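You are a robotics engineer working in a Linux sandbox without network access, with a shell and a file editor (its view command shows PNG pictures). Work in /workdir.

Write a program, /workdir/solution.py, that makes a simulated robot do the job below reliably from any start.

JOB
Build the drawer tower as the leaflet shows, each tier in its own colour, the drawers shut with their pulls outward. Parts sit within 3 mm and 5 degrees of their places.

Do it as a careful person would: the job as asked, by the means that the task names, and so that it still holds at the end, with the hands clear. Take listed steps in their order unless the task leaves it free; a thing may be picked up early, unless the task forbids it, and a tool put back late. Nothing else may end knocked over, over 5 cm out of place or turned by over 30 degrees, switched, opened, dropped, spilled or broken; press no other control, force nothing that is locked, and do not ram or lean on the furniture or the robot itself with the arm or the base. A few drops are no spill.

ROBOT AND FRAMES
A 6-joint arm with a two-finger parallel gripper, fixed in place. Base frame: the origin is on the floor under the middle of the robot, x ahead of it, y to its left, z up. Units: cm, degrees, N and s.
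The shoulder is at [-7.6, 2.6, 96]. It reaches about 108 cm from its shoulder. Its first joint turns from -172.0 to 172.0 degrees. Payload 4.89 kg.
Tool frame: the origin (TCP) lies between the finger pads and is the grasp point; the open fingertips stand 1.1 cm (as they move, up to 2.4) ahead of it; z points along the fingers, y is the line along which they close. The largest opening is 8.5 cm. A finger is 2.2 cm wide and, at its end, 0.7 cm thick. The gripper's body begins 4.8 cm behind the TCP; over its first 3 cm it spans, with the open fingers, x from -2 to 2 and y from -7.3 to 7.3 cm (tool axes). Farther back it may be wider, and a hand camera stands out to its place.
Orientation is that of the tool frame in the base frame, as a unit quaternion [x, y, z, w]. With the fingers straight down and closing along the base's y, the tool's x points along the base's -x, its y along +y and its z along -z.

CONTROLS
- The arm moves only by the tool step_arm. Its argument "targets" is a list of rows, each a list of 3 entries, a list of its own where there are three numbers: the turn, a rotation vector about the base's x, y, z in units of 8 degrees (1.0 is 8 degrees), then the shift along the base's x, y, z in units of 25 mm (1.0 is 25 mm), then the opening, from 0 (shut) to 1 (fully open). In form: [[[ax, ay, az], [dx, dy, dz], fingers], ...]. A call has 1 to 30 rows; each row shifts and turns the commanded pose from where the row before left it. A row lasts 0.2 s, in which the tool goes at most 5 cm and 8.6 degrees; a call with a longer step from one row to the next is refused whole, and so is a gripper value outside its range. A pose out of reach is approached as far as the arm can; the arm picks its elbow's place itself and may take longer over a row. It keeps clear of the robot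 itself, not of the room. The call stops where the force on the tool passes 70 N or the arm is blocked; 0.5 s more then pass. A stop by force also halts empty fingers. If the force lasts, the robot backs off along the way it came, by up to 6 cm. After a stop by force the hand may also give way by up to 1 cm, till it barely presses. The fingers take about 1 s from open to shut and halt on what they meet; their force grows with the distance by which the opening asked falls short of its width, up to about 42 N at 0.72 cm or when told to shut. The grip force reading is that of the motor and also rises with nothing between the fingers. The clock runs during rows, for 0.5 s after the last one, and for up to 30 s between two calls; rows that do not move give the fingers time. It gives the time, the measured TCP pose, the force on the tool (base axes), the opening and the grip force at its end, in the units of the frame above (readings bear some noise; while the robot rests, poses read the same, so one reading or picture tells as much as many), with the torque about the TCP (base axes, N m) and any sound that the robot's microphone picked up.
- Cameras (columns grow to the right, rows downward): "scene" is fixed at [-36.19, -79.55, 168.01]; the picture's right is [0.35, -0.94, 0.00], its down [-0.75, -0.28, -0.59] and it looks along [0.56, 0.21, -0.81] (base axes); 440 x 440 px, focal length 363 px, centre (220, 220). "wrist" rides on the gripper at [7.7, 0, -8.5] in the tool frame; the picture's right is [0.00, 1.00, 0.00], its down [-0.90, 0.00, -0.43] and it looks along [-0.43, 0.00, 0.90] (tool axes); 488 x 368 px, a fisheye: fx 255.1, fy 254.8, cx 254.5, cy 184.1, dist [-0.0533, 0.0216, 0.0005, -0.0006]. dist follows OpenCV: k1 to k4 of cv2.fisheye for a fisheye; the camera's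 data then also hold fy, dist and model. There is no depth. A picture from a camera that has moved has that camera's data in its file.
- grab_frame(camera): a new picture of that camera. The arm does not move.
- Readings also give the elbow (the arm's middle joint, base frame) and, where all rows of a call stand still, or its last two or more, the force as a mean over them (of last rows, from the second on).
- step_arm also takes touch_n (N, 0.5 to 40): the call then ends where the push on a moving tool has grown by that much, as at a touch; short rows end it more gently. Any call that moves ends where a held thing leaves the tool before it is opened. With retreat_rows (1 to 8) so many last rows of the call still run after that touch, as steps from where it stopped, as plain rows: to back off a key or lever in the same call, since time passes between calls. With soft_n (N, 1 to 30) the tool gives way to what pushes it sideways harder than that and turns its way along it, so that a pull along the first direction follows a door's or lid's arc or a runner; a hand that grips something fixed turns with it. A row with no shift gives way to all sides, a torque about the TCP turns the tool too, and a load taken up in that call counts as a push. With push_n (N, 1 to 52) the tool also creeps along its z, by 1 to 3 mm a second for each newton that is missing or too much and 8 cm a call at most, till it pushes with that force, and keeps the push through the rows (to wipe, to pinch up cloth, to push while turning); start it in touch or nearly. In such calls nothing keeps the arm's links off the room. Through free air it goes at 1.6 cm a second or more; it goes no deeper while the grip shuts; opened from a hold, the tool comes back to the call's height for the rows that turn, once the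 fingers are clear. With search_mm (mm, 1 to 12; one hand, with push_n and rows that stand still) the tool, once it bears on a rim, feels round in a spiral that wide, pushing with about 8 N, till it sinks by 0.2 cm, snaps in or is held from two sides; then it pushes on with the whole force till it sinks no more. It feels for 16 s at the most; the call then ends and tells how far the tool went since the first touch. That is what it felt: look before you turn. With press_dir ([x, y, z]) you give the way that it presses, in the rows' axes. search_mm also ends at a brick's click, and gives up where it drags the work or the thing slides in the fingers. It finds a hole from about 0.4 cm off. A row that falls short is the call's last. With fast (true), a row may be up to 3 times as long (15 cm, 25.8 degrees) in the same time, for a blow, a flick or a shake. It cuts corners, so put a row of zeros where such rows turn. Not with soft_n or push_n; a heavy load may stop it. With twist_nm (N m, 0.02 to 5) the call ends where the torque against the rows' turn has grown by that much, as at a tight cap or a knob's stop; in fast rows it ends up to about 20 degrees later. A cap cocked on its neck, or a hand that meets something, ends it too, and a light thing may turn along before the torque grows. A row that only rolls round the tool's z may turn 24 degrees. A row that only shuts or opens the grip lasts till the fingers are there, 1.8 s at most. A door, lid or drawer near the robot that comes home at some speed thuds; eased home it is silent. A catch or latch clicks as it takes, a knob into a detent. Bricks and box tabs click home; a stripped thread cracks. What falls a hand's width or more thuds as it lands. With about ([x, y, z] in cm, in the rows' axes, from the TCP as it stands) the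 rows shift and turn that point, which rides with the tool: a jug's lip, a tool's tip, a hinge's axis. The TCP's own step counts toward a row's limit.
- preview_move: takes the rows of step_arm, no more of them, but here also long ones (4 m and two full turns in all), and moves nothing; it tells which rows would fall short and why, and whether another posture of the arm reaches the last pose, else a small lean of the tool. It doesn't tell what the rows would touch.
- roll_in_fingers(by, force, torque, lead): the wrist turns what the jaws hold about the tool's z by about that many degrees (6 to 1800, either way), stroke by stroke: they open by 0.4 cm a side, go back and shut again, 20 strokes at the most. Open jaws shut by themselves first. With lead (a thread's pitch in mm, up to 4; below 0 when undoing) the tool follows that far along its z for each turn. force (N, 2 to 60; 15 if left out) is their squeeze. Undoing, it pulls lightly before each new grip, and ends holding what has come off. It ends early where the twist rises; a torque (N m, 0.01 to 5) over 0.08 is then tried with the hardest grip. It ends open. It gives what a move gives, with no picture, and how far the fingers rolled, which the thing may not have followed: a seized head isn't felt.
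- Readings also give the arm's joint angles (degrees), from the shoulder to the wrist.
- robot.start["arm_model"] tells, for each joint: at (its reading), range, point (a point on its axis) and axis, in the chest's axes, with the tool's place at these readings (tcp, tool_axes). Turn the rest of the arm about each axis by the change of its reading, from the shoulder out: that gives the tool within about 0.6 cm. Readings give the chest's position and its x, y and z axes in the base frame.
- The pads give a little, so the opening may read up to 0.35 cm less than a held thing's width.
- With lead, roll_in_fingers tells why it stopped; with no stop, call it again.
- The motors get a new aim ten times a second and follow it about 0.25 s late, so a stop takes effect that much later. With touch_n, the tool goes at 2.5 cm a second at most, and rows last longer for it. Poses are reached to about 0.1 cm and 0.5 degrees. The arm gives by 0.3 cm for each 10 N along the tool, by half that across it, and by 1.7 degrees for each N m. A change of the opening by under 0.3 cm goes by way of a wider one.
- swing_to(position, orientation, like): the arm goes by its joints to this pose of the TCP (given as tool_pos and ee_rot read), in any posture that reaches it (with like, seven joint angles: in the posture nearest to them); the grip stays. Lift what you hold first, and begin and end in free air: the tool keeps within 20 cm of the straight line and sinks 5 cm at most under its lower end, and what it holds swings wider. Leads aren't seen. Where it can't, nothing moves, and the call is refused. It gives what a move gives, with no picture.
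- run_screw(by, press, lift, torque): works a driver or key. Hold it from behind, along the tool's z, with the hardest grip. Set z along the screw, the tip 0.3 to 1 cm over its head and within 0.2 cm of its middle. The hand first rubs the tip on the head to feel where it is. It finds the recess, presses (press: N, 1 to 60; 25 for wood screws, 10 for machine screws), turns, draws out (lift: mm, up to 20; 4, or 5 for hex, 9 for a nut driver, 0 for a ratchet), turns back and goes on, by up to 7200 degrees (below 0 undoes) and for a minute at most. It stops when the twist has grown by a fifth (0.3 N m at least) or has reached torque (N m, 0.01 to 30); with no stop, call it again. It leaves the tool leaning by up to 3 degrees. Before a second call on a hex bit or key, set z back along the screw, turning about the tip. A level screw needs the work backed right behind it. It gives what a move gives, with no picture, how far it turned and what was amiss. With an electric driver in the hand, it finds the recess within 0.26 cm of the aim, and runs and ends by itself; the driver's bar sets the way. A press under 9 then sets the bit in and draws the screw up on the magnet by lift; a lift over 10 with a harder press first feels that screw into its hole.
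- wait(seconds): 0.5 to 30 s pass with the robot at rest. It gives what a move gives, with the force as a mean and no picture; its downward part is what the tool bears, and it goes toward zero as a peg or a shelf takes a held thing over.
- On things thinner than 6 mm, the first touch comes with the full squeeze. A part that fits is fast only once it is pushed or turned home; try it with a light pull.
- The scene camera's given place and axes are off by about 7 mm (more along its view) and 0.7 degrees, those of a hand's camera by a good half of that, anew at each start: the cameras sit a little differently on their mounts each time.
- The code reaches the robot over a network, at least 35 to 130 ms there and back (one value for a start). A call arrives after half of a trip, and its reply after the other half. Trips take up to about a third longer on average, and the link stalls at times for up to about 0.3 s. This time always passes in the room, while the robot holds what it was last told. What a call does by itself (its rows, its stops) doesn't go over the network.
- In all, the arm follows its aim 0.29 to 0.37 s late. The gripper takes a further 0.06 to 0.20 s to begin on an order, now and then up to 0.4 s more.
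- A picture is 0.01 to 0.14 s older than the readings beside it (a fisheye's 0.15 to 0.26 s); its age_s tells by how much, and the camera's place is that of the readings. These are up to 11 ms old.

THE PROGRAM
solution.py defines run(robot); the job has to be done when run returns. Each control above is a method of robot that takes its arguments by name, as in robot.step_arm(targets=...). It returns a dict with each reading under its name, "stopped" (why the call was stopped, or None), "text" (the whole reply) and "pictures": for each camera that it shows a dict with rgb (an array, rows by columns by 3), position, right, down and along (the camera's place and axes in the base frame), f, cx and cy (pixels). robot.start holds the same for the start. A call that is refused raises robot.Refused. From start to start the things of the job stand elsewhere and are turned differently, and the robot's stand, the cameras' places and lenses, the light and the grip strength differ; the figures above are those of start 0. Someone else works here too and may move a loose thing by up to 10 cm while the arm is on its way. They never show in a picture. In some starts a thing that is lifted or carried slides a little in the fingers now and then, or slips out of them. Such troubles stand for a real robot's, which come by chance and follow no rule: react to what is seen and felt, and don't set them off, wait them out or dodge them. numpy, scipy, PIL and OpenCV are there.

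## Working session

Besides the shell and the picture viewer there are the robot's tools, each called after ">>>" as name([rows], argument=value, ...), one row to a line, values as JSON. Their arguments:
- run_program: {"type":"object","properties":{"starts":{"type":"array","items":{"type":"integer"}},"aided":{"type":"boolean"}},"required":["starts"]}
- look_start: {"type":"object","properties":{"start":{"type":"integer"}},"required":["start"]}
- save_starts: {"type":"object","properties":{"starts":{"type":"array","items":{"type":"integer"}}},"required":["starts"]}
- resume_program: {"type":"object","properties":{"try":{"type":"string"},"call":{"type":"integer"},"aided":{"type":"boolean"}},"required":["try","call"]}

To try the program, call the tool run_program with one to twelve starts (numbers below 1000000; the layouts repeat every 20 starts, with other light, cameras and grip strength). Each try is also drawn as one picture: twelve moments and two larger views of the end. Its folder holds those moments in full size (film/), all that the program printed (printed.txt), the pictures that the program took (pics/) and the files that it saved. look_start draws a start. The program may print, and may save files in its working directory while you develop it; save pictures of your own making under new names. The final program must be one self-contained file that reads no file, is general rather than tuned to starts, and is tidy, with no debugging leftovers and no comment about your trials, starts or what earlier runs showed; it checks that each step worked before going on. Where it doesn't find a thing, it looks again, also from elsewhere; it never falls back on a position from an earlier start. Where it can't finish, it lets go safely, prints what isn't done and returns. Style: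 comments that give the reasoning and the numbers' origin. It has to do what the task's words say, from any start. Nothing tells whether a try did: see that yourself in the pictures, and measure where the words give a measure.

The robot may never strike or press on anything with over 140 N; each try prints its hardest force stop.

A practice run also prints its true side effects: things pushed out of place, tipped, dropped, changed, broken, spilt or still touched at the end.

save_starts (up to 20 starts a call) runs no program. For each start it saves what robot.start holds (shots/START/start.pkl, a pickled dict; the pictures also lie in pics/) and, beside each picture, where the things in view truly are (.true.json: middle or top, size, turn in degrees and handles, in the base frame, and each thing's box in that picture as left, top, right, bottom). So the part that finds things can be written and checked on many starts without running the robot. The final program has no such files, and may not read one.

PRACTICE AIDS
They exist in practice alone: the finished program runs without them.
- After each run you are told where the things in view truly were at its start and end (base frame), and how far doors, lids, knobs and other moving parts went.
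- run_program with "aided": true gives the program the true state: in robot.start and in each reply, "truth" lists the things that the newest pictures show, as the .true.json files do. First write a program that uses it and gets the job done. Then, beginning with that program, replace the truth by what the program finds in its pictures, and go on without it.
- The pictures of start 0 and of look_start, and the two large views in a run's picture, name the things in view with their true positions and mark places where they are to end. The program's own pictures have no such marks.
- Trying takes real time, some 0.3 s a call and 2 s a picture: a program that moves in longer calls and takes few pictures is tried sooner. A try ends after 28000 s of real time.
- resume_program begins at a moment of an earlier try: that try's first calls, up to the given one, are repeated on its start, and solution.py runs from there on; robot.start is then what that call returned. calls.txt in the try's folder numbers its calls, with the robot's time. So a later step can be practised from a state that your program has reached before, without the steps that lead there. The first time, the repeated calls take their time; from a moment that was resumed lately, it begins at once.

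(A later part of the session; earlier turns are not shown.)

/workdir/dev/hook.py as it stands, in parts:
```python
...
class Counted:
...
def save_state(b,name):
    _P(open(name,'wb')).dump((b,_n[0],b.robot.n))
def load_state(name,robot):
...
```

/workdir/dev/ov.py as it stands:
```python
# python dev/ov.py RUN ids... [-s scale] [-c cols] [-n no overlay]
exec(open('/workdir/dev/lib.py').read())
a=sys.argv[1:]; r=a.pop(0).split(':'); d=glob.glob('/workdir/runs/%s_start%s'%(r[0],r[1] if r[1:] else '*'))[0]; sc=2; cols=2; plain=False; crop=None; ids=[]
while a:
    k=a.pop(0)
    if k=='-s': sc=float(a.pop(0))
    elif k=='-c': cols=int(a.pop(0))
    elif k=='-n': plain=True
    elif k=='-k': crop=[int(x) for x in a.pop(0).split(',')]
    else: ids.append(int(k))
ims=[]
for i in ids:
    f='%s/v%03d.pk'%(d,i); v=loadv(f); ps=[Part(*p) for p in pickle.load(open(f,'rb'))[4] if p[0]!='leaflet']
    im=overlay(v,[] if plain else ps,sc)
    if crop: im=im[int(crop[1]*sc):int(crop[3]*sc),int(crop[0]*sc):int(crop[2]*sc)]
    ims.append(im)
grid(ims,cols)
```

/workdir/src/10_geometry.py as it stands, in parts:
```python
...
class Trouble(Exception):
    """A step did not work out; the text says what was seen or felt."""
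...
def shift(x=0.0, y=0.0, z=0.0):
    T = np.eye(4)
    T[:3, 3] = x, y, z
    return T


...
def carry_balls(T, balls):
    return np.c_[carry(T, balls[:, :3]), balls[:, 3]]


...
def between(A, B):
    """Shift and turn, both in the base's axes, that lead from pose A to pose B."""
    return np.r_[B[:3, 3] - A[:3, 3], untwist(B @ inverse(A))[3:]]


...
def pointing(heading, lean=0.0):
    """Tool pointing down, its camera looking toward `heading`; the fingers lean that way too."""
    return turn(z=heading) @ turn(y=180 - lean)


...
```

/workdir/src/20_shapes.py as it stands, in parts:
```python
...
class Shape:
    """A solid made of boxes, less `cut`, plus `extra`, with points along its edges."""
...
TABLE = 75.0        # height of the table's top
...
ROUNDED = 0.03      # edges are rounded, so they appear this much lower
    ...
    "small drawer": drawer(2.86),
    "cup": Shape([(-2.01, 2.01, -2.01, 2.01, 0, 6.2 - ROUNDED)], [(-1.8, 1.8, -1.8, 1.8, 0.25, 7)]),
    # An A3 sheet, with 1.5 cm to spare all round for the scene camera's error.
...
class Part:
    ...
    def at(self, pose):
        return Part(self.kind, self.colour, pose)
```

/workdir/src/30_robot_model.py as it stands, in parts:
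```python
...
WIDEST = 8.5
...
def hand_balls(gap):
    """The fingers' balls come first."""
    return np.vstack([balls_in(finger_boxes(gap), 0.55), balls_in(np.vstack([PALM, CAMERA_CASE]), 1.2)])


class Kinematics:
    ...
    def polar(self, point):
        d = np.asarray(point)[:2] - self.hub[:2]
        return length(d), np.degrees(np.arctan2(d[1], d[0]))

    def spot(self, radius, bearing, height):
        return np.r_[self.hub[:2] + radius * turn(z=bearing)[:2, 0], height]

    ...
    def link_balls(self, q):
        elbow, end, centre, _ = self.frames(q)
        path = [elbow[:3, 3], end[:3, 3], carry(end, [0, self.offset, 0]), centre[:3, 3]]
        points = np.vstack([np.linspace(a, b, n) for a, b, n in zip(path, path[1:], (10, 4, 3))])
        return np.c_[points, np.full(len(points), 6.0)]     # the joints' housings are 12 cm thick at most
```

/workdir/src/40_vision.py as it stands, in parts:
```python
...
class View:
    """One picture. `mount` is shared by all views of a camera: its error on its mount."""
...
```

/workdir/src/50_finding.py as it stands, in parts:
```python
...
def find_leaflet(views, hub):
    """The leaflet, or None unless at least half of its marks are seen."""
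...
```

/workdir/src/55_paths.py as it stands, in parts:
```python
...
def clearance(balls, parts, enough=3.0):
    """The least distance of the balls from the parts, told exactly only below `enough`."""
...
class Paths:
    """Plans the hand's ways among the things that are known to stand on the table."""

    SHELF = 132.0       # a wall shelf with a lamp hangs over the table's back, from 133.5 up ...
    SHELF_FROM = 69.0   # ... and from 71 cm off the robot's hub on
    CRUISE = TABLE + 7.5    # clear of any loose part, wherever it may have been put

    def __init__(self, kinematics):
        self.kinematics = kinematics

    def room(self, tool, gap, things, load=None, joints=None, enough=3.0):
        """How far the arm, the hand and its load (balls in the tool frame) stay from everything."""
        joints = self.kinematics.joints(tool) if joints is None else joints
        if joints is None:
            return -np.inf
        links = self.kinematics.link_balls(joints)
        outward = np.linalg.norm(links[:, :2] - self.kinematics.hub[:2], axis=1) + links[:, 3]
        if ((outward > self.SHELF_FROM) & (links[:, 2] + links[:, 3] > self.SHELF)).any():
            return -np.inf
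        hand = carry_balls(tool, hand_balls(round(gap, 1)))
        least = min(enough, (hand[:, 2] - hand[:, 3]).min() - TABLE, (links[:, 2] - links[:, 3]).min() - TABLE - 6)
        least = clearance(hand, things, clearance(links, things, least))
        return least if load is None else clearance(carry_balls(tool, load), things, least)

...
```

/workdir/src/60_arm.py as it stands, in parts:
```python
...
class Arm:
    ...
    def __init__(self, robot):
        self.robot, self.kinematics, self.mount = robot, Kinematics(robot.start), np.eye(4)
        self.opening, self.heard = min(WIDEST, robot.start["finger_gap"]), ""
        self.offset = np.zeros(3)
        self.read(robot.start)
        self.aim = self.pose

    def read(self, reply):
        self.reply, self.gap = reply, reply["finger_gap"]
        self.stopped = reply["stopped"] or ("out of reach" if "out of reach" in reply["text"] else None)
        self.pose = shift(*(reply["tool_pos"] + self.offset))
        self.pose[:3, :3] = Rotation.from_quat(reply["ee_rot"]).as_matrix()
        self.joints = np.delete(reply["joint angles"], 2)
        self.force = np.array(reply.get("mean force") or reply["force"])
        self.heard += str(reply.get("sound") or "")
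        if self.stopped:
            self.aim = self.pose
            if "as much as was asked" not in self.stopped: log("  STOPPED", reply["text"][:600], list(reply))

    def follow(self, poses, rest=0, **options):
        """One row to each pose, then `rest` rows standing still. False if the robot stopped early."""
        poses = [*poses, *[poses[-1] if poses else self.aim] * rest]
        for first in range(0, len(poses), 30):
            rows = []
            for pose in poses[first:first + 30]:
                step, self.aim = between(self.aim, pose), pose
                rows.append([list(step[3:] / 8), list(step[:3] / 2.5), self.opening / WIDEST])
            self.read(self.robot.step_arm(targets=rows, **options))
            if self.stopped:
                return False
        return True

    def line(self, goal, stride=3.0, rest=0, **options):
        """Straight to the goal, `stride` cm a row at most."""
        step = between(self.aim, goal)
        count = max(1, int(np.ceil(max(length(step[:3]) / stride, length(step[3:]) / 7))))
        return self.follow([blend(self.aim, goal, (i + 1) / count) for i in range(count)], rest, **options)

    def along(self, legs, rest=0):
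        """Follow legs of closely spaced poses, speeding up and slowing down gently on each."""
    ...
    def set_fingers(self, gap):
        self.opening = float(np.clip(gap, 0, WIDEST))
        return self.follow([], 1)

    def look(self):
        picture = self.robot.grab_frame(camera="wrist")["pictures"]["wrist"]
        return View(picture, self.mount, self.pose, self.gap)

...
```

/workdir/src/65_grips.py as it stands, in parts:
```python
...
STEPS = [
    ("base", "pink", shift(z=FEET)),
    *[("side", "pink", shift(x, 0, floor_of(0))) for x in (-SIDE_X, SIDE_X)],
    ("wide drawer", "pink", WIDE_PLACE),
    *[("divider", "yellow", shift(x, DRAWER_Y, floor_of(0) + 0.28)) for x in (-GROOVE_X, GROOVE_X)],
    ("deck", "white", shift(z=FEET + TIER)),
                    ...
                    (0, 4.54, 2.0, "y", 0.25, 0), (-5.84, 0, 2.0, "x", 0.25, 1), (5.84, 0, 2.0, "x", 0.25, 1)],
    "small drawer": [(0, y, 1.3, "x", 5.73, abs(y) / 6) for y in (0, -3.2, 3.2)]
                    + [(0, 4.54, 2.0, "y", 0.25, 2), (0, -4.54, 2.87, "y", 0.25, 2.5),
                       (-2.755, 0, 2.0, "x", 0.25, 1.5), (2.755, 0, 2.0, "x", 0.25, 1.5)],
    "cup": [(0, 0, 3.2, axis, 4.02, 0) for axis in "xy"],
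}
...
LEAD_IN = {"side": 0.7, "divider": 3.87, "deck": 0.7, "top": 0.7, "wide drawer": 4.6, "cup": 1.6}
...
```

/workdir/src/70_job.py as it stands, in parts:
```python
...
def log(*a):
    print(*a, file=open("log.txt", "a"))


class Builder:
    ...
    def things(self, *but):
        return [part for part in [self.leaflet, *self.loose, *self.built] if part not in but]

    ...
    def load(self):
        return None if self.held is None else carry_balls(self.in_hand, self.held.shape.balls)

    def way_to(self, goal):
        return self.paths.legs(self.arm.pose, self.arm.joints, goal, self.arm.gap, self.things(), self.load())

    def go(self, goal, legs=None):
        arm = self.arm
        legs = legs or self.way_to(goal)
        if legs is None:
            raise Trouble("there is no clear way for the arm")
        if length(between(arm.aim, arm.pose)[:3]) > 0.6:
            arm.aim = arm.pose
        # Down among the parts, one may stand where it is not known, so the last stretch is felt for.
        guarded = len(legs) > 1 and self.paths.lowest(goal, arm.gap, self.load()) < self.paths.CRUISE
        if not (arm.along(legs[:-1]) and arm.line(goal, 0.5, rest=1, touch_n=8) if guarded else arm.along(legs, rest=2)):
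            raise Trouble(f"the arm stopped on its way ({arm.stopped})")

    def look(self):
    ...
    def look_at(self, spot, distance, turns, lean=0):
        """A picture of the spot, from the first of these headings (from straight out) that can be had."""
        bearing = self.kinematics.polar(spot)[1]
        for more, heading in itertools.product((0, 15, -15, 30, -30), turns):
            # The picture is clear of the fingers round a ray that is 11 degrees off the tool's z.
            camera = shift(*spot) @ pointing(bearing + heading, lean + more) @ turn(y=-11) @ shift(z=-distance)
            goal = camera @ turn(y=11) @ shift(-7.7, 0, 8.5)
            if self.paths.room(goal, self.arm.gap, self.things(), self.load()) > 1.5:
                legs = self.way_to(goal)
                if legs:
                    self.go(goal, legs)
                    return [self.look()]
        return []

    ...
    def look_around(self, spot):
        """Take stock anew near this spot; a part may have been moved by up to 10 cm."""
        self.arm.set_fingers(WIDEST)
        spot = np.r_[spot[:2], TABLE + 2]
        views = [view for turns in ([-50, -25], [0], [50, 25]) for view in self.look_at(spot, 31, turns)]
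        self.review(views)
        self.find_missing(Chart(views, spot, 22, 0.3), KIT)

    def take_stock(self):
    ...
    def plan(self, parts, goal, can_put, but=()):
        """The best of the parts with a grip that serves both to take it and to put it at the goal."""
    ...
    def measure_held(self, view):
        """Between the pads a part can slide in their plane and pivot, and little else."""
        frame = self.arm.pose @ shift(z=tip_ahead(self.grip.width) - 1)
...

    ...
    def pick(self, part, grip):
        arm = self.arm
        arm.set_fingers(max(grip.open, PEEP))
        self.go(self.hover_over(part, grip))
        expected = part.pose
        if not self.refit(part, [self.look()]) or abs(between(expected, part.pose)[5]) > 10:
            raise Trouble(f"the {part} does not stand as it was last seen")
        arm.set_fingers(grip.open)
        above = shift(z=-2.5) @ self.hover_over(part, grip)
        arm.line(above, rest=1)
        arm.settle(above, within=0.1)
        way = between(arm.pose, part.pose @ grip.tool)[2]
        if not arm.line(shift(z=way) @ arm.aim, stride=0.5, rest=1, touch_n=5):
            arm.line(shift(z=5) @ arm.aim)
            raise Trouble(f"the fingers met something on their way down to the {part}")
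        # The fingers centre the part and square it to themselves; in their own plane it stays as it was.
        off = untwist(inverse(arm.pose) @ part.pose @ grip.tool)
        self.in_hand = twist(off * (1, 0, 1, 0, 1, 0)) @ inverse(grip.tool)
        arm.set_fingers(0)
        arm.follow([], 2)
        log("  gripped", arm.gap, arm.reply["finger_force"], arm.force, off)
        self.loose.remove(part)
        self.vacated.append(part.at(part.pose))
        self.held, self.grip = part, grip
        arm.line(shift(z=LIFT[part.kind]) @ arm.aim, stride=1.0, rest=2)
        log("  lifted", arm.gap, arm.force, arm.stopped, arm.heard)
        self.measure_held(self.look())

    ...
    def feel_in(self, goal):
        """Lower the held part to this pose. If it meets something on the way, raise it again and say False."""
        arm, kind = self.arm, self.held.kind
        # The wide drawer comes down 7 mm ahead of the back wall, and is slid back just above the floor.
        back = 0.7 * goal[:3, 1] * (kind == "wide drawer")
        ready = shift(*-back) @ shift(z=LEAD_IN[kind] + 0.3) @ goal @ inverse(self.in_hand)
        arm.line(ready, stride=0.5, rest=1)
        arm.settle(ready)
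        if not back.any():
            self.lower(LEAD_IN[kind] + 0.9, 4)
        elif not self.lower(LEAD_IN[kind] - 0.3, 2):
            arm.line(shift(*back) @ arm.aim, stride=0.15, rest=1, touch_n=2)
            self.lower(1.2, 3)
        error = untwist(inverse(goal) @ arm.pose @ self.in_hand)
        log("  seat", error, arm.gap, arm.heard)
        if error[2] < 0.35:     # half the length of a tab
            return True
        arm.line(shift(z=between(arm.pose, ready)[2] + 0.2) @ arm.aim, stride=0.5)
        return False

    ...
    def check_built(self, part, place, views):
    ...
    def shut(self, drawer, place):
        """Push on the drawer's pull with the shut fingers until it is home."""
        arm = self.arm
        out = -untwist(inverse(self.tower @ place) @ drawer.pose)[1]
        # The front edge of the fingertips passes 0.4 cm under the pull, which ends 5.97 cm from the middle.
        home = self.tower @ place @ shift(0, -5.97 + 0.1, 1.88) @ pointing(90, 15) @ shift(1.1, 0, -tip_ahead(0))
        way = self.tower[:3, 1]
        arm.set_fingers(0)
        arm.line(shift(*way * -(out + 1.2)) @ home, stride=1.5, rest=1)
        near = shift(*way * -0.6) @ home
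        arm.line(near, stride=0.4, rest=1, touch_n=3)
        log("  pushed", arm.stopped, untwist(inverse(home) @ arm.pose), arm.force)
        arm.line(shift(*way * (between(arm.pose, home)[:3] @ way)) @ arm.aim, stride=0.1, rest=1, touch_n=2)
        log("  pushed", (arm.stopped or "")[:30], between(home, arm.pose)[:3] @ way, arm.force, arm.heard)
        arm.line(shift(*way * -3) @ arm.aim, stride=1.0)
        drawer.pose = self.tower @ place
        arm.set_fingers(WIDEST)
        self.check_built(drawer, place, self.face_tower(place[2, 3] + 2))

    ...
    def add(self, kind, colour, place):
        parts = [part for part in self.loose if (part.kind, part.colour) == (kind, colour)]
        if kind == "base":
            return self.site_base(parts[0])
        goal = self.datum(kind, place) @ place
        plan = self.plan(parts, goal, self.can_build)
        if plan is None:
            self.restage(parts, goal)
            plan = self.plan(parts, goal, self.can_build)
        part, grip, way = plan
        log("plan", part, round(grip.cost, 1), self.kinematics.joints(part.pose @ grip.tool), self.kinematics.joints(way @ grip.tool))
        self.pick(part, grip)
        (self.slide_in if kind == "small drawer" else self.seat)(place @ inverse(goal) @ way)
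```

View /workdir/v/a.png

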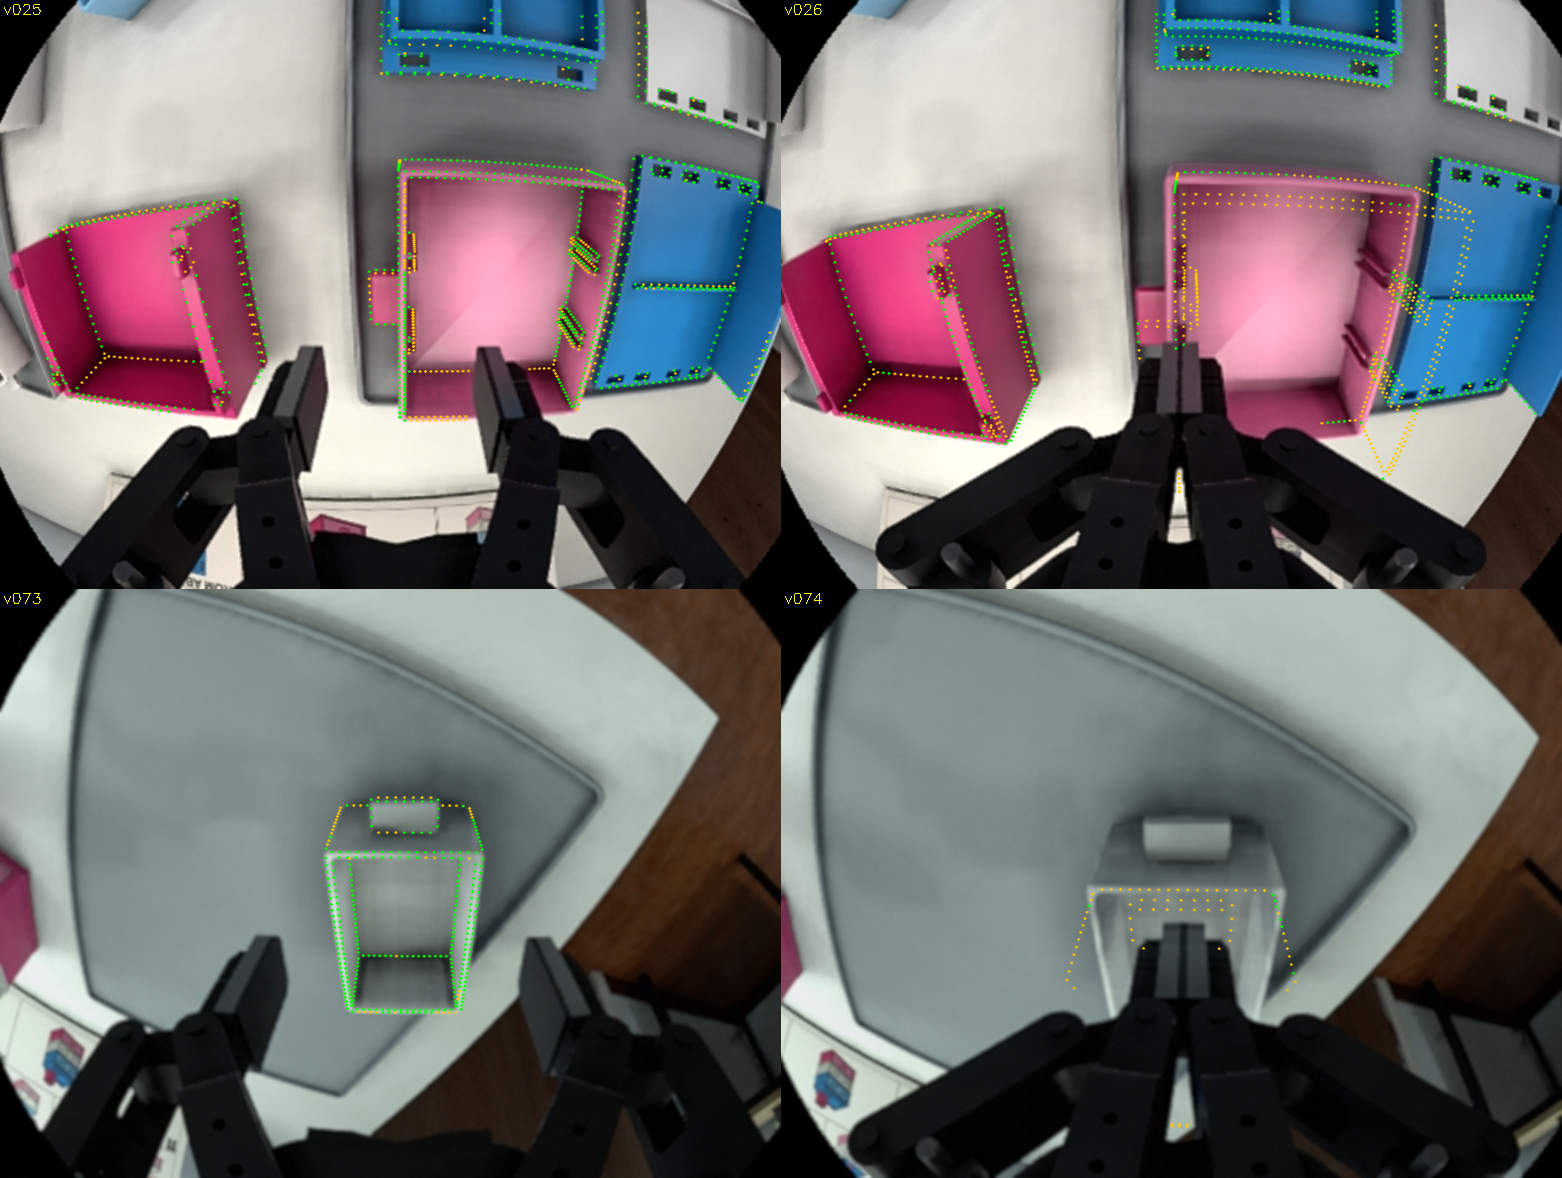

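```bash
cd /workdir && cat > dev/t16.py <<'E'
exec(open('/workdir/dev/lib.py').read())
class R: pass
for st in range(20):
    r=R(); r.start=pickle.load(open('shots/%d/start.pkl'%st,'rb')); b=Builder(r)
    b.leaflet=find_leaflet([View(r.start['pictures']['scene'],np.eye(4))],b.kinematics.hub)
    k=b.kinematics; m=k.polar(b.leaflet.middle)
    g=shift(*k.spot(52,m[1]+30,103))@pointing(m[1]+30)
    print(st,np.round(m),b.arm.joints,b.arm.pose[:3,3],round(b.paths.room(b.arm.pose,8.5,b.things(),None,b.arm.joints),1),b.way_to(g) is not None, round(max((lambda l:np.where(np.hypot(*(l[:,:2]-k.hub[:2]).T)+6>69,l[:,2]+6,0))(k.link_balls(b.arm.joints))),1))
E
python dev/t16.py
```

```text
0 [ 97. -59.] [ 79.1 -90.5  80.6  -9.8  90.   79.2] [-14.55 -35.99 110.1 ] 3.0 True 0.0
1 [103. -59.] [-83.   -1.6 103.2 101.7  90.  -83. ] [ 25.02 -45.24 106.36] 3.0 True 0.0
2 [111. -58.] [-92.8  -6.  107.3 101.3  90.  -92.8] [ 17.22 -44.63 106.36] 3.0 True 0.0
3 [107. -53.] [-99.7  -1.4 109.6 108.2  90.  -99.7] [ 11.45 -47.8  102.05] 3.0 True 0.0
4 [ 88. -10.] [-96.2  -2.9 104.2 101.3  90.  -96.2] [ 14.33 -47.47 106.55] 3.0 True 0.0
5 [100. -53.] [-65.1  -4.2 116.6 112.4  90.  -65.1] [ 36.31 -33.44  99.25] 3.0 True 0.0
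6 [ 94. -55.] [-74.    8.4  87.9  96.3  90.  -74. ] [ 34.06 -49.34 109.54] 3.0 True 0.0
7 [ 98. -57.] [-44.9   5.4  93.   98.5  90.  -44.9] [ 52.84 -27.82 108.34] 3.0 True 0.0
8 [ 95. -49.] [-106.1    4.1  102.9  107.1   90.  -106. ] [  4.84 -52.29 102.68] 3.0 True 0.0
9 [ 93. -51.] [-68.1   7.7  98.4 106.1  90.  -68.1] [ 38.38 -44.5  103.08] 3.0 True 0.0
10 [85. -7.] [-14.6  -5.7 104.2  98.5  90.  -14.6] [ 52.5    1.79 108.35] 3.0 True 0.0
11 [ 90. -50.] [-111.9    5.   100.3  105.3   90.  -111.9] [ -0.82 -52.78 103.78] 3.0 True 0.0
12 [104. -57.] [-94.5   1.1 111.6 112.8  90.  -94.5] [ 15.68 -47.91  99.13] 3.0 True 0.0
13 [100. -56.] [-61.2 -13.  123.  110.   90.  -61.2] [ 35.71 -26.24  99.79] 3.0 True 0.0
14 [ 95. -50.] [-107.8   -2.2  112.5  110.3   90.  -107.8] [  4.96 -47.07 100.67] 3.0 True 0.0
15 [102. -53.] [-43.5 -11.  106.9  95.9  90.  -43.5] [ 44.87 -18.43 109.53] 3.0 True 0.0
16 [101. -58.] [-107.    18.2   80.4   98.5   90.  -107. ] [  0.7  -63.23 106.36] -inf False 136.5
17 [103. -52.] [-113.3   11.5   99.2  110.6   90.  -113.3] [ -3.56 -55.93  99.62] 3.0 True 0.0
18 [107. -63.] [-49.1  -6.8 105.8  99.   90.  -49.1] [ 44.73 -24.3  107.86] 3.0 True 0.0
19 [ 96. -58.] [-88.5   2.1 109.1 111.2  90.  -88.5] [ 20.63 -47.69 100.12] 3.0 True 0.0
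```

```bash
cd /workdir && python dev/ov.py 024:12 88 89 90 91 -s 3 -c 2 -k 130,60,400,290; grep -A3 'STEP 17' runs/024_start12/log.txt | cut -c1-140
```

```text
STEP 17 ('cup', 'pink') 892.3 call 511
plan pink cup 3.0 [-92.69  57.07  55.48  98.8  116.93 118.37] [-68.46  24.47  97.31 150.73  81.81 -14.43]
  refit 88 pink cup 0.66 0.0 [-0.02  0.08  0.    0.   -0.    1.78]
  gripped 4.22 27.6 [-0.01 -0.16  0.46] [-0.03 -0.01  0.06  0.27 -0.09  0.08]
```

View /workdir/v/a.png

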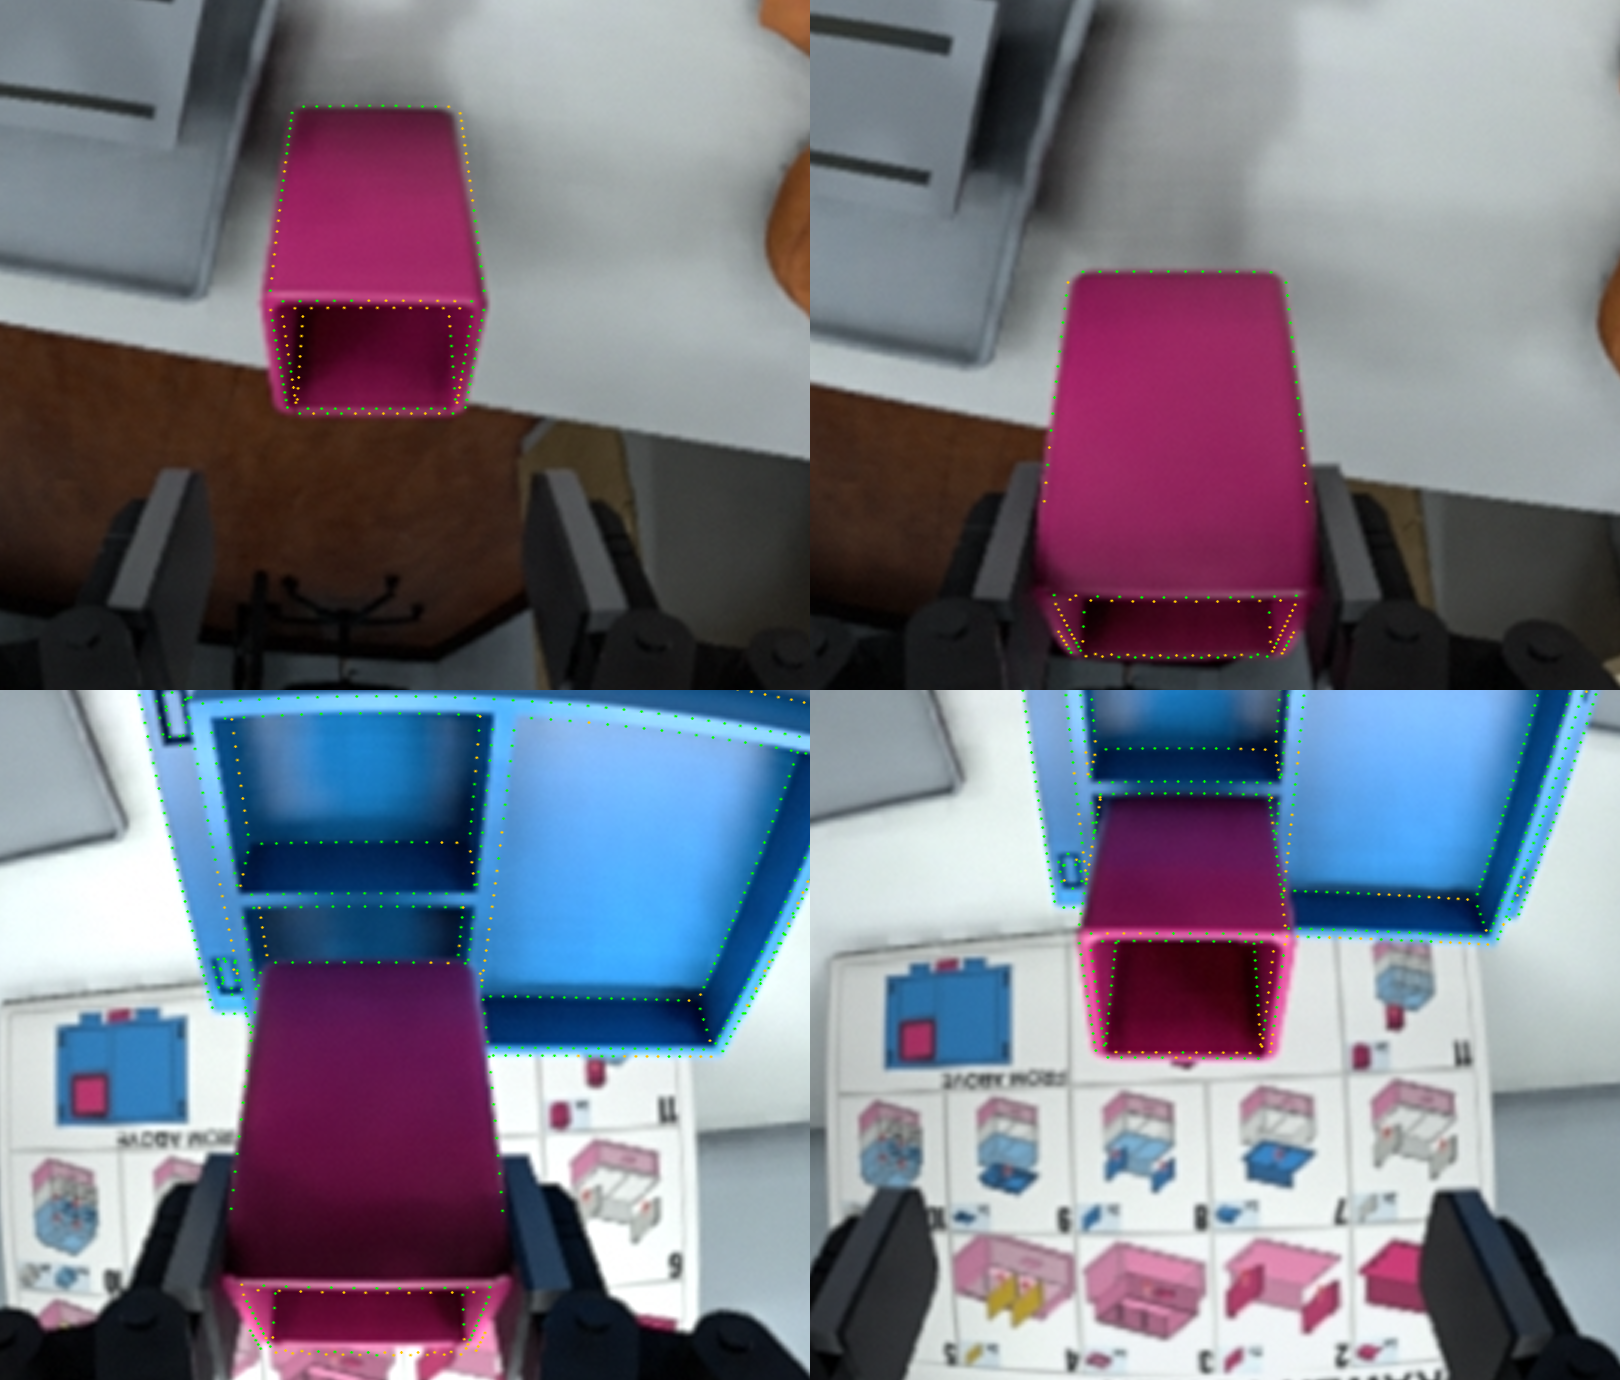

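```bash
cd /workdir && python - <<'E'
p='src/20_shapes.py'; s=open(p).read()
s=s.replace('''    "cup": Shape([(-2.01, 2.01, -2.01, 2.01, 0, 6.2 - ROUNDED)], [(-1.8, 1.8, -1.8, 1.8, 0.25, 7)]),''','''    # The cup is 4.2 cm wide, but its corners are well rounded.
    "cup": Shape([(-2.05, 2.05, -2.05, 2.05, 0, 6.2 - ROUNDED)], [(-1.84, 1.84, -1.84, 1.84, 0.25, 7)]),''')
open(p,'w').write(s)
p='src/65_grips.py'; s=open(p).read()
s=s.replace('axis, 4.02, 0)','axis, 4.2, 0)').replace('"x", 5.73, abs','"x", 5.8, abs')
open(p,'w').write(s)

p='src/55_paths.py'; s=open(p).read()
s=s.replace('''    SHELF = 132.0       # a wall shelf with a lamp hangs over the table's back, from 133.5 up ...
    SHELF_FROM = 69.0   # ... and from 71 cm off the robot's hub on''','''    SHELF = 133.0       # a wall shelf with a lamp hangs over the table's back, from 133.5 up ...
    SHELF_FROM = 70.0   # ... and from 71 cm off the robot's hub on''')
old=s[s.index("        outward = np.linalg.norm(links"):s.index("        least = clearance(hand, things")]
new='''        outward = np.linalg.norm(links[:, :2] - self.kinematics.hub[:2], axis=1)
        shelf = (np.maximum(self.SHELF_FROM - outward, self.SHELF - links[:, 2]) - links[:, 3]).min()
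        hand = carry_balls(tool, hand_balls(round(gap, 1)))
        least = min(enough, shelf, (hand[:, 2] - hand[:, 3]).min() - TABLE, (links[:, 2] - links[:, 3]).min() - TABLE - 6)
'''
s=s.replace(old,new)
open(p,'w').write(s)

p='src/60_arm.py'; s=open(p).read()
s=s.replace('''        self.opening, self.heard = min(WIDEST, robot.start["finger_gap"]), ""
        self.offset = np.zeros(3)''','''        self.opening, self.offset = min(WIDEST, robot.start["finger_gap"]), np.zeros(3)
        self.holding = 0.0      # the width of what the fingers hold''')
old=s[s.index('        self.force = np.array'):s.index('    def line(self')]
new='''        self.force = np.array(reply.get("mean force") or reply["force"])
        if self.stopped:
            self.aim = self.pose
        if reply.get("sound"): log("  SOUND", reply["sound"])
        if self.holding and (self.gap < self.holding / 2 or "left the tool" in (self.stopped or "")):
            self.holding = 0.0
            log("  LOST", self.pose[:3, 3], self.gap, self.stopped)
            raise Trouble("a part slipped out of the fingers")

    def follow(self, poses, rest=0, **options):
        """One row to each pose, then `rest` rows standing still. False if the touch asked for ended them."""
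        poses = [*poses, *[poses[-1] if poses else self.aim] * rest]
        for first in range(0, len(poses), 30):
            rows = []
            for pose in poses[first:first + 30]:
                step, self.aim = between(self.aim, pose), pose
                rows.append([list(step[3:] / 8), list(step[:3] / 2.5), self.opening / WIDEST])
            self.read(self.robot.step_arm(targets=rows, **options))
            if self.stopped and "as much as was asked" not in self.stopped:
                raise Trouble(f"the arm {self.stopped}")
            if self.stopped:
                return False
        return True

'''
s=s.replace(old,new)
s=s.replace('''        self.stopped = reply["stopped"] or ("out of reach" if''','''        self.stopped = reply["stopped"] or ("is out of reach" if''')
s=s.replace('''        self.opening = float(np.clip(gap, 0, WIDEST))
        return self.follow([], 1)
''','''        self.opening, self.holding = float(np.clip(gap, 0, WIDEST)), 0.0
        self.follow([], 1)
''')
open(p,'w').write(s)

p='src/70_job.py'; s=open(p).read()
s=s.replace(", arm.heard","")
s=s.replace('''        if not (arm.along(legs[:-1]) and arm.line(goal, 0.5, rest=1, touch_n=8) if guarded else arm.along(legs, rest=2)):
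            raise Trouble(f"the arm stopped on its way ({arm.stopped})")
''','''        arm.along(legs[:-1] if guarded else legs, rest=0 if guarded else 2)
        if guarded and not arm.line(goal, 0.5, rest=1, touch_n=8):
            raise Trouble("the hand met something on its way")
''')
s=s.replace('''            if self.paths.room(goal, self.arm.gap, self.things(), self.load()) > 1.5:
                legs = self.way_to(goal)
                if legs:
                    self.go(goal, legs)
                    return [self.look()]''','''            if self.paths.room(goal, self.arm.gap if self.held else WIDEST, self.things(), self.load()) > 1.5:
                legs = self.way_to(goal)
                if legs:
                    self.go(goal, legs)
                    if not self.held and self.arm.opening < WIDEST:
                        self.arm.set_fingers(WIDEST)
                    return [self.look()]''')
s=s.replace('''        self.arm.set_fingers(WIDEST)
        spot = np.r_[spot[:2], TABLE + 2]''','''        spot = np.r_[spot[:2], TABLE + 2]''')
s=s.replace('''        self.loose.remove(part)
        self.vacated.append(part.at(part.pose))
        self.held, self.grip = part, grip
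''','''        if abs(arm.gap - grip.width) > min(0.4, grip.width / 2):
            arm.set_fingers(grip.open)
            raise Trouble(f"the fingers did not close on the {part}")
        self.loose.remove(part)
        self.vacated.append(part.at(part.pose))
        self.held, self.grip, arm.holding = part, grip, grip.width
''')
s=s.replace('''        if error[2] < 0.35:     # half the length of a tab
            return True
        arm.line(shift(z=between(arm.pose, ready)[2] + 0.2) @ arm.aim, stride=0.5)
''','''        if error[2] < min(0.8, LEAD_IN[kind] / 2):
            return True
        arm.line(shift(z=between(arm.pose, ready)[2] + 0.5) @ arm.aim, stride=0.5, rest=2)
        self.measure_held(self.look())
''')
s=s.replace('''        arm.set_fingers(WIDEST)
        self.check_built(drawer, place, self.face_tower''','''        self.check_built(drawer, place, self.face_tower''')
s=s.replace('''        parts = [part for part in self.loose if (part.kind, part.colour) == (kind, colour)]
''','''        parts = [part for part in self.loose if (part.kind, part.colour) == (kind, colour)]
        if not parts:
            raise Trouble(f"no {colour} {kind} was found")
''')
s=s.replace('''            plan = self.plan(parts, goal, self.can_build)
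        part, grip, way = plan''','''            return
        part, grip, way = plan''')
open(p,'w').write(s)
E
cat > dev/e10.py <<'E'
RESUME=None
def run(robot):
    if RESUME: b=load_state(RESUME,robot)
    else:
        b=Builder(Counted(robot)); b.take_stock()
    arm=b.arm; fails=0; last=-1
    try:
        while len(b.built)<len(STEPS):
            i=len(b.built)
            if i!=last: save_state(b,'s%02d.st'%i); last=i; fails=0
            log('STEP',i,STEPS[i][:2],arm.reply['time'],'call',b.robot.n)
            try: b.add(*STEPS[i])
            except Trouble as t:
                log('TROUBLE',t,'call',b.robot.n); print(i,'trouble:',t); fails+=1
                if not arm.holding: b.held=None
                save_state(b,'t%02d%d.st'%(i,fails))
                if b.held or fails==3: raise
                b.look_around(arm.pose[:3,3])
    except Trouble as t:
        print('GAVE UP',t)
E
./build.sh dev/hook.py dev/e10.py; python dev/t16.py | sed -n 17p
```

```text
16 [101. -58.] [-107.    18.2   80.4   98.5   90.  -107. ] [  0.7  -63.23 106.36] 0.5 False 136.5
```

>>> run_program(starts=[0,1,2,3,4,16])

```text
start 0: the program ran to its end; ended at 131 s after 50 calls; force stops 0; side effects: tower base is still touched; picture: runs/025_start0/film.png
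truly, at the start (base frame, cm): tower base middle [34.6, -65.7, 77.8], turned -137.0 degrees; side panel middle [18.9, -98.1, 78.6], turned 135.0 degrees; side panel middle [16.3, -95.5, 78.6], turned 135.0 degrees; wide drawer middle [51.7, -53.7, 77.6], turned -50.0 degrees; divider middle [3.7, -82.9, 77.3], turned 135.0 degrees; divider middle [1.6, -80.8, 77.3], turned 135.0 degrees; deck middle [50.6, -32.1, 78.2], turned -50.0 degrees; side panel middle [13.8, -93.0, 78.6], turned 135.0 degrees; side panel middle [11.2, -90.4, 78.6], turned 135.0 degrees; small drawer middle [31.0, -100.3, 77.1], turned -110.0 degrees; small drawer middle [25.8, -86.0, 77.6], turned 142.0 degrees; deck middle [61.8, -45.2, 78.2], turned -50.0 degrees; side panel middle [8.7, -87.9, 78.6], turned 135.0 degrees; side panel middle [6.1, -85.3, 78.6], turned 135.0 degrees; small drawer middle [25.3, -54.1, 77.1], turned -97.0 degrees; small drawer middle [10.7, -70.1, 77.6], turned 162.0 degrees
truly, at the end (base frame, cm): tower base middle [36.7, -63.0, 77.8], turned -139.0 degrees; side panel middle [18.9, -98.1, 78.6], turned 135.0 degrees; side panel middle [16.3, -95.5, 78.6], turned 135.0 degrees; wide drawer middle [51.7, -53.7, 77.6], turned -50.0 degrees; divider middle [3.7, -82.9, 77.3], turned 135.0 degrees; divider middle [1.6, -80.8, 77.3], turned 135.0 degrees; deck middle [50.6, -32.1, 78.2], turned -50.0 degrees; side panel middle [13.8, -93.0, 78.6], turned 135.0 degrees; side panel middle [11.2, -90.4, 78.6], turned 135.0 degrees; small drawer middle [31.0, -100.3, 77.1], turned -110.0 degrees; small drawer middle [25.8, -86.0, 77.6], turned 142.0 degrees; side panel middle [8.7, -87.9, 78.6], turned 135.0 degrees; side panel middle [6.1, -85.3, 78.6],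 turned 135.0 degrees; small drawer middle [25.3, -54.1, 77.1], turned -97.0 degrees; small drawer middle [10.7, -70.1, 77.6], turned 162.0 degrees; tower lid middle [40.7, -40.5, 76.7], turned -50.0 degrees
0 trouble: the hand met something on its way
GAVE UP the hand met something on its way

start 1: the program ran to its end; ended at 386 s after 180 calls; force stops 0; side effects: none; picture: runs/025_start1/film.png
truly, at the start (base frame, cm): tower base middle [40.0, -70.0, 77.8], turned -88.0 degrees; side panel middle [20.0, -96.5, 78.6], turned 138.0 degrees; side panel middle [17.3, -94.1, 78.6], turned 138.0 degrees; wide drawer middle [55.2, -49.5, 77.6], turned 37.0 degrees; divider middle [4.2, -82.1, 77.3], turned 138.0 degrees; divider middle [1.9, -80.1, 77.3], turned 138.0 degrees; deck middle [54.9, -29.6, 78.2], turned -48.0 degrees; side panel middle [14.7, -91.6, 78.6], turned 138.0 degrees; side panel middle [12.0, -89.2, 78.6], turned 138.0 degrees; small drawer middle [22.4, -81.6, 77.6], turned -149.0 degrees; small drawer middle [23.6, -58.8, 77.1], turned 51.0 degrees; deck middle [66.3, -42.5, 78.2], turned -48.0 degrees; side panel middle [9.3, -86.8, 78.6], turned 138.0 degrees; side panel middle [6.7, -84.4, 78.6], turned 138.0 degrees; small drawer middle [32.3, -49.9, 77.1], turned 119.0 degrees; small drawer middle [8.0, -68.5, 77.6], turned 138.0 degrees
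truly, at the end (base frame, cm): tower base middle [40.1, -61.2, 77.8], turned -136.0 degrees; side panel middle [35.4, -65.8, 78.3], turned -135.0 degrees; side panel middle [44.8, -56.6, 78.3], turned -135.0 degrees; wide drawer middle [39.6, -60.6, 78.1], turned -135.0 degrees; divider middle [41.5, -59.6, 78.3], turned -135.0 degrees; divider middle [1.9, -80.1, 77.3], turned 138.0 degrees; deck middle [54.9, -29.6, 78.2], turned -48.0 degrees; side panel middle [14.7, -91.6, 78.6], turned 138.0 degrees; side panel middle [12.0, -89.2, 78.6], turned 138.0 degrees; small drawer middle [22.4, -81.6, 77.6], turned -149.0 degrees; small drawer middle [23.6, -58.8, 77.1], turned 51.0 degrees; deck middle [66.3, -42.5, 78.2], turned -48.0 degrees; side panel middle [9.3, -86.8, 78.6], turned 138.0 degrees; side panel middle [6.7, -84.4, 78.6], turned 138.0 degrees; small drawer middle [32.3, -49.9, 77.1], turned 119.0 degrees; small drawer middle [8.0, -68.5, 77.6], turned 138.0 degrees
5 trouble: the yellow divider does not stand as it was last seen
5 trouble: the yellow divider cannot be reached
5 trouble: the yellow divider cannot be reached
GAVE UP the yellow divider cannot be reached

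start 2: the program ran to its end; ended at 122 s after 38 calls; force stops 0; side effects: none; picture: runs/025_start2/film.png
truly, at the start (base frame, cm): tower base middle [56.4, -68.7, 77.8], turned 1.0 degrees; side panel middle [36.6, -94.5, 78.6], turned 135.0 degrees; side panel middle [34.0, -92.0, 78.6], turned 135.0 degrees; wide drawer middle [67.7, -53.0, 77.6], turned -47.0 degrees; divider middle [21.4, -79.4, 77.3], turned 135.0 degrees; divider middle [19.3, -77.3, 77.3], turned 135.0 degrees; deck middle [65.7, -31.4, 78.2], turned -47.0 degrees; side panel middle [31.5, -89.4, 78.6], turned 135.0 degrees; side panel middle [28.9, -86.9, 78.6], turned 135.0 degrees; small drawer middle [44.2, -84.3, 77.6], turned 135.0 degrees; small drawer middle [38.1, -78.2, 77.6], turned 135.0 degrees; deck middle [77.4, -44.1, 78.2], turned -47.0 degrees; side panel middle [26.4, -84.4, 78.6], turned 135.0 degrees; side panel middle [23.8, -81.8, 78.6], turned 135.0 degrees; small drawer middle [27.4, -68.4, 77.6], turned -67.0 degrees; small drawer middle [42.5, -55.3, 77.1], turned -7.0 degrees
truly, at the end (base frame, cm): tower base middle [56.4, -68.7, 77.8], turned 1.0 degrees; side panel middle [36.6, -94.5, 78.6], turned 135.0 degrees; side panel middle [34.0, -92.0, 78.6], turned 135.0 degrees; wide drawer middle [67.7, -53.0, 77.6], turned -47.0 degrees; divider middle [21.4, -79.4, 77.3], turned 135.0 degrees; divider middle [19.3, -77.3, 77.3], turned 135.0 degrees; deck middle [65.7, -31.4, 78.2], turned -47.0 degrees; side panel middle [31.5, -89.4, 78.6], turned 135.0 degrees; side panel middle [28.9, -86.9, 78.6], turned 135.0 degrees; small drawer middle [44.2, -84.3, 77.6], turned 135.0 degrees; small drawer middle [38.1, -78.2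, 77.6], turned 135.0 degrees; deck middle [77.4, -44.1, 78.2], turned -47.0 degrees; side panel middle [26.4, -84.4, 78.6], turned 135.0 degrees; side panel middle [23.8, -81.8, 78.6], turned 135.0 degrees; small drawer middle [27.4, -68.4, 77.6], turned -67.0 degrees; small drawer middle [42.5, -55.3, 77.1], turned -7.0 degrees
0 trouble: there is no free place for the base
0 trouble: there is no free place for the base
0 trouble: there is no free place for the base
GAVE UP there is no free place for the base

start 3: the program ran to its end; ended at 214 s after 62 calls; force stops 0; side effects: none; picture: runs/025_start3/film.png
truly, at the start (base frame, cm): tower base middle [54.1, -67.6, 77.8], turned 111.0 degrees; side panel middle [35.1, -96.1, 78.6], turned 129.0 degrees; side panel middle [32.8, -93.3, 78.6], turned 129.0 degrees; wide drawer middle [67.2, -51.2, 77.6], turned -46.0 degrees; divider middle [21.6, -79.5, 77.3], turned 129.0 degrees; divider middle [19.7, -77.1, 77.3], turned 129.0 degrees; deck middle [64.6, -29.7, 78.2], turned -46.0 degrees; side panel middle [30.6, -90.5, 78.6], turned 129.0 degrees; side panel middle [28.3, -87.7, 78.6], turned 129.0 degrees; small drawer middle [36.4, -51.8, 77.1], turned -76.0 degrees; small drawer middle [41.2, -81.4, 77.6], turned -136.0 degrees; deck middle [76.6, -42.1, 78.2], turned -46.0 degrees; side panel middle [26.0, -84.9, 78.6], turned 129.0 degrees; side panel middle [23.7, -82.1, 78.6], turned 129.0 degrees; small drawer middle [32.9, -73.3, 77.6], turned 129.0 degrees; small drawer middle [27.4, -66.6, 77.6], turned 129.0 degrees
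truly, at the end (base frame, cm): tower base middle [54.2, -63.9, 77.8], turned -158.0 degrees; side panel middle [35.1, -96.1, 78.6], turned 129.0 degrees; side panel middle [32.8, -93.3, 78.6], turned 129.0 degrees; wide drawer middle [67.2, -51.2, 77.6], turned -46.0 degrees; divider middle [21.6, -79.5, 77.3], turned 129.0 degrees; divider middle [19.7, -77.1, 77.3], turned 129.0 degrees; deck middle [64.6, -29.7, 78.2], turned -46.0 degrees; side panel middle [30.6, -90.5, 78.6], turned 129.0 degrees; side panel middle [28.3, -87.7, 78.6], turned 129.0 degrees; small drawer middle [36.4, -51.8, 77.1], turned -76.0 degrees; small drawer middle [41.2, -81.4, 77.6], turned -136.0 degrees; deck middle [76.6, -42.1, 78.2], turned -46.0 degrees; side panel middle [26.0, -84.9, 78.6], turned 129.0 degrees; side panel middle [23.7, -82.1, 78.6], turned 129.0 degrees; small drawer middle [32.9, -73.3, 77.6], turned 129.0 degrees; small drawer middle [27.4, -66.6, 77.6], turned 129.0 degrees
1 trouble: the pink side cannot be reached
1 trouble: the pink side cannot be reached
1 trouble: the pink side cannot be reached
GAVE UP the pink side cannot be reached

start 4: the program ran to its end; ended at 1076 s after 587 calls; force stops 0; side effects: blue drawer is still touched; picture: runs/025_start4/film.png
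truly, at the start (base frame, cm): tower base middle [44.1, -29.0, 77.8], turned 174.0 degrees; side panel middle [71.6, -60.9, 78.6], turned -178.0 degrees; side panel middle [68.0, -61.1, 78.6], turned -178.0 degrees; wide drawer middle [65.4, -3.8, 77.6], turned -3.0 degrees; divider middle [50.2, -61.6, 77.3], turned -178.0 degrees; divider middle [47.2, -61.7, 77.3], turned -178.0 degrees; deck middle [49.0, 10.4, 78.2], turned -3.0 degrees; side panel middle [64.4, -61.2, 78.6], turned -178.0 degrees; side panel middle [60.8, -61.3, 78.6], turned -178.0 degrees; small drawer middle [57.7, -17.6, 77.1], turned -89.0 degrees; small drawer middle [71.5, -25.8, 77.1], turned 2.0 degrees; deck middle [66.2, 9.4, 78.2], turned -3.0 degrees; side panel middle [57.2, -61.4, 78.6], turned -178.0 degrees; side panel middle [53.6, -61.5, 78.6], turned -178.0 degrees; small drawer middle [52.1, -48.9, 77.6], turned -178.0 degrees; small drawer middle [43.5, -49.2, 77.6], turned -178.0 degrees
truly, at the end (base frame, cm): tower base middle [45.3, -27.8, 77.8], turned -155.0 degrees; side panel middle [51.3, -25.1, 78.3], turned 25.0 degrees; wide drawer middle [44.8, -27.1, 78.1], turned -155.0 degrees; deck middle [45.3, -27.9, 83.3], turned -155.0 degrees; side panel middle [51.3, -25.1, 83.7], turned 25.0 degrees; small drawer middle [47.8, -25.8, 83.5], turned -155.0 degrees; deck middle [45.4, -27.9, 88.7], turned -155.0 degrees; side panel middle [39.5, -30.7, 89.1], turned 25.0 degrees; side panel middle [51.3, -25.1, 89.1], turned -155.0 degrees; small drawer middle [38.2, -19.9, 89.1], turned -156.0 degrees; small drawer middle [47.8, -25.7, 88.9], turned -155.0 degrees; tower lid middle [45.4, -27.9, 92.6], turned -155.0 degrees; deck tray middle [57.2, 3.2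, 75.6], turned -3.0 degrees
4 trouble: a part slipped out of the fingers
5 trouble: the yellow divider does not stand as it was last seen
6 trouble: a part slipped out of the fingers
13 trouble: the white small drawer does not stand as it was last seen
16 trouble: the blue small drawer caught on the tower
GAVE UP the blue small drawer caught on the tower

start 16: the program crashed; ended at 0 s after 0 calls; force stops 0; side effects: none; picture: runs/025_start16/film.png
truly, at the start (base frame, cm): tower base middle [35.6, -57.3, 77.8], turned -8.0 degrees; side panel middle [25.9, -91.0, 78.6], turned 135.0 degrees; side panel middle [23.4, -88.5, 78.6], turned 135.0 degrees; wide drawer middle [61.0, -48.3, 77.6], turned -47.0 degrees; divider middle [10.8, -75.9, 77.3], turned 135.0 degrees; divider middle [8.7, -73.8, 77.3], turned 135.0 degrees; deck middle [58.8, -26.7, 78.2], turned -47.0 degrees; side panel middle [20.8, -85.9, 78.6], turned 135.0 degrees; side panel middle [18.3, -83.4, 78.6], turned 135.0 degrees; small drawer middle [52.8, -64.8, 77.1], turned -79.0 degrees; small drawer middle [27.5, -74.6, 77.6], turned 135.0 degrees; deck middle [70.6, -39.2, 78.2], turned -47.0 degrees; side panel middle [15.8, -80.8, 78.6], turned 135.0 degrees; side panel middle [13.2, -78.3, 78.6], turned 135.0 degrees; small drawer middle [21.4, -68.6, 77.6], turned 135.0 degrees; small drawer middle [15.3, -62.5, 77.6], turned 135.0 degrees
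truly, at the end (base frame, cm): tower base middle [35.6, -57.3, 77.8], turned -8.0 degrees; side panel middle [25.9, -91.0, 78.6], turned 135.0 degrees; side panel middle [23.4, -88.5, 78.6], turned 135.0 degrees; wide drawer middle [61.0, -48.3, 77.6], turned -47.0 degrees; divider middle [10.8, -75.9, 77.3], turned 135.0 degrees; divider middle [8.7, -73.8, 77.3], turned 135.0 degrees; deck middle [58.8, -26.7, 78.2], turned -47.0 degrees; side panel middle [20.8, -85.9, 78.6], turned 135.0 degrees; side panel middle [18.3, -83.4, 78.6], turned 135.0 degrees; small drawer middle [52.8, -64.8, 77.1], turned -79.0 degrees; small drawer middle [27.5, -74.6, 77.6], turned 135.0 degrees; deck middle [70.6, -39.2, 78.2], turned -47.0 degrees; side panel middle [15.8, -80.8, 78.6], turned 135.0 degrees; side panel middle [13.2, -78.3, 78.6], turned 135.0 degrees; small drawer middle [21.4, -68.6, 77.6], turned 135.0 degrees; small drawer middle [15.3, -62.5, 77.6], turned 135.0 degrees
Traceback (most recent call last):
  File "solution.py", line 1706, in run
    b=Builder(Counted(robot)); b.take_stock()
                               ~~~~~~~~~~~~^^
  File "solution.py", line 1329, in take_stock
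    for part in self.review(self.calibrate_camera(views)):
                            ~~~~~~~~~~~~~~~~~~~~~^^^^^^^
  File "solution.py", line 1289, in calibrate_camera
    calibrate(self.loose, views, (6, 5, 4, 3, 2), 2)
    ~~~~~~~~~^^^^^^^^^^^^^^^^^^^^^^^^^^^^^^^^^^^^^^^
  File "solution.py", line 661, in calibrate
    mount, size = views[0].mount, 6 + 6 * (len(parts) + len(views))
                  ~~~~~^^^
IndexError: list index out of range
```

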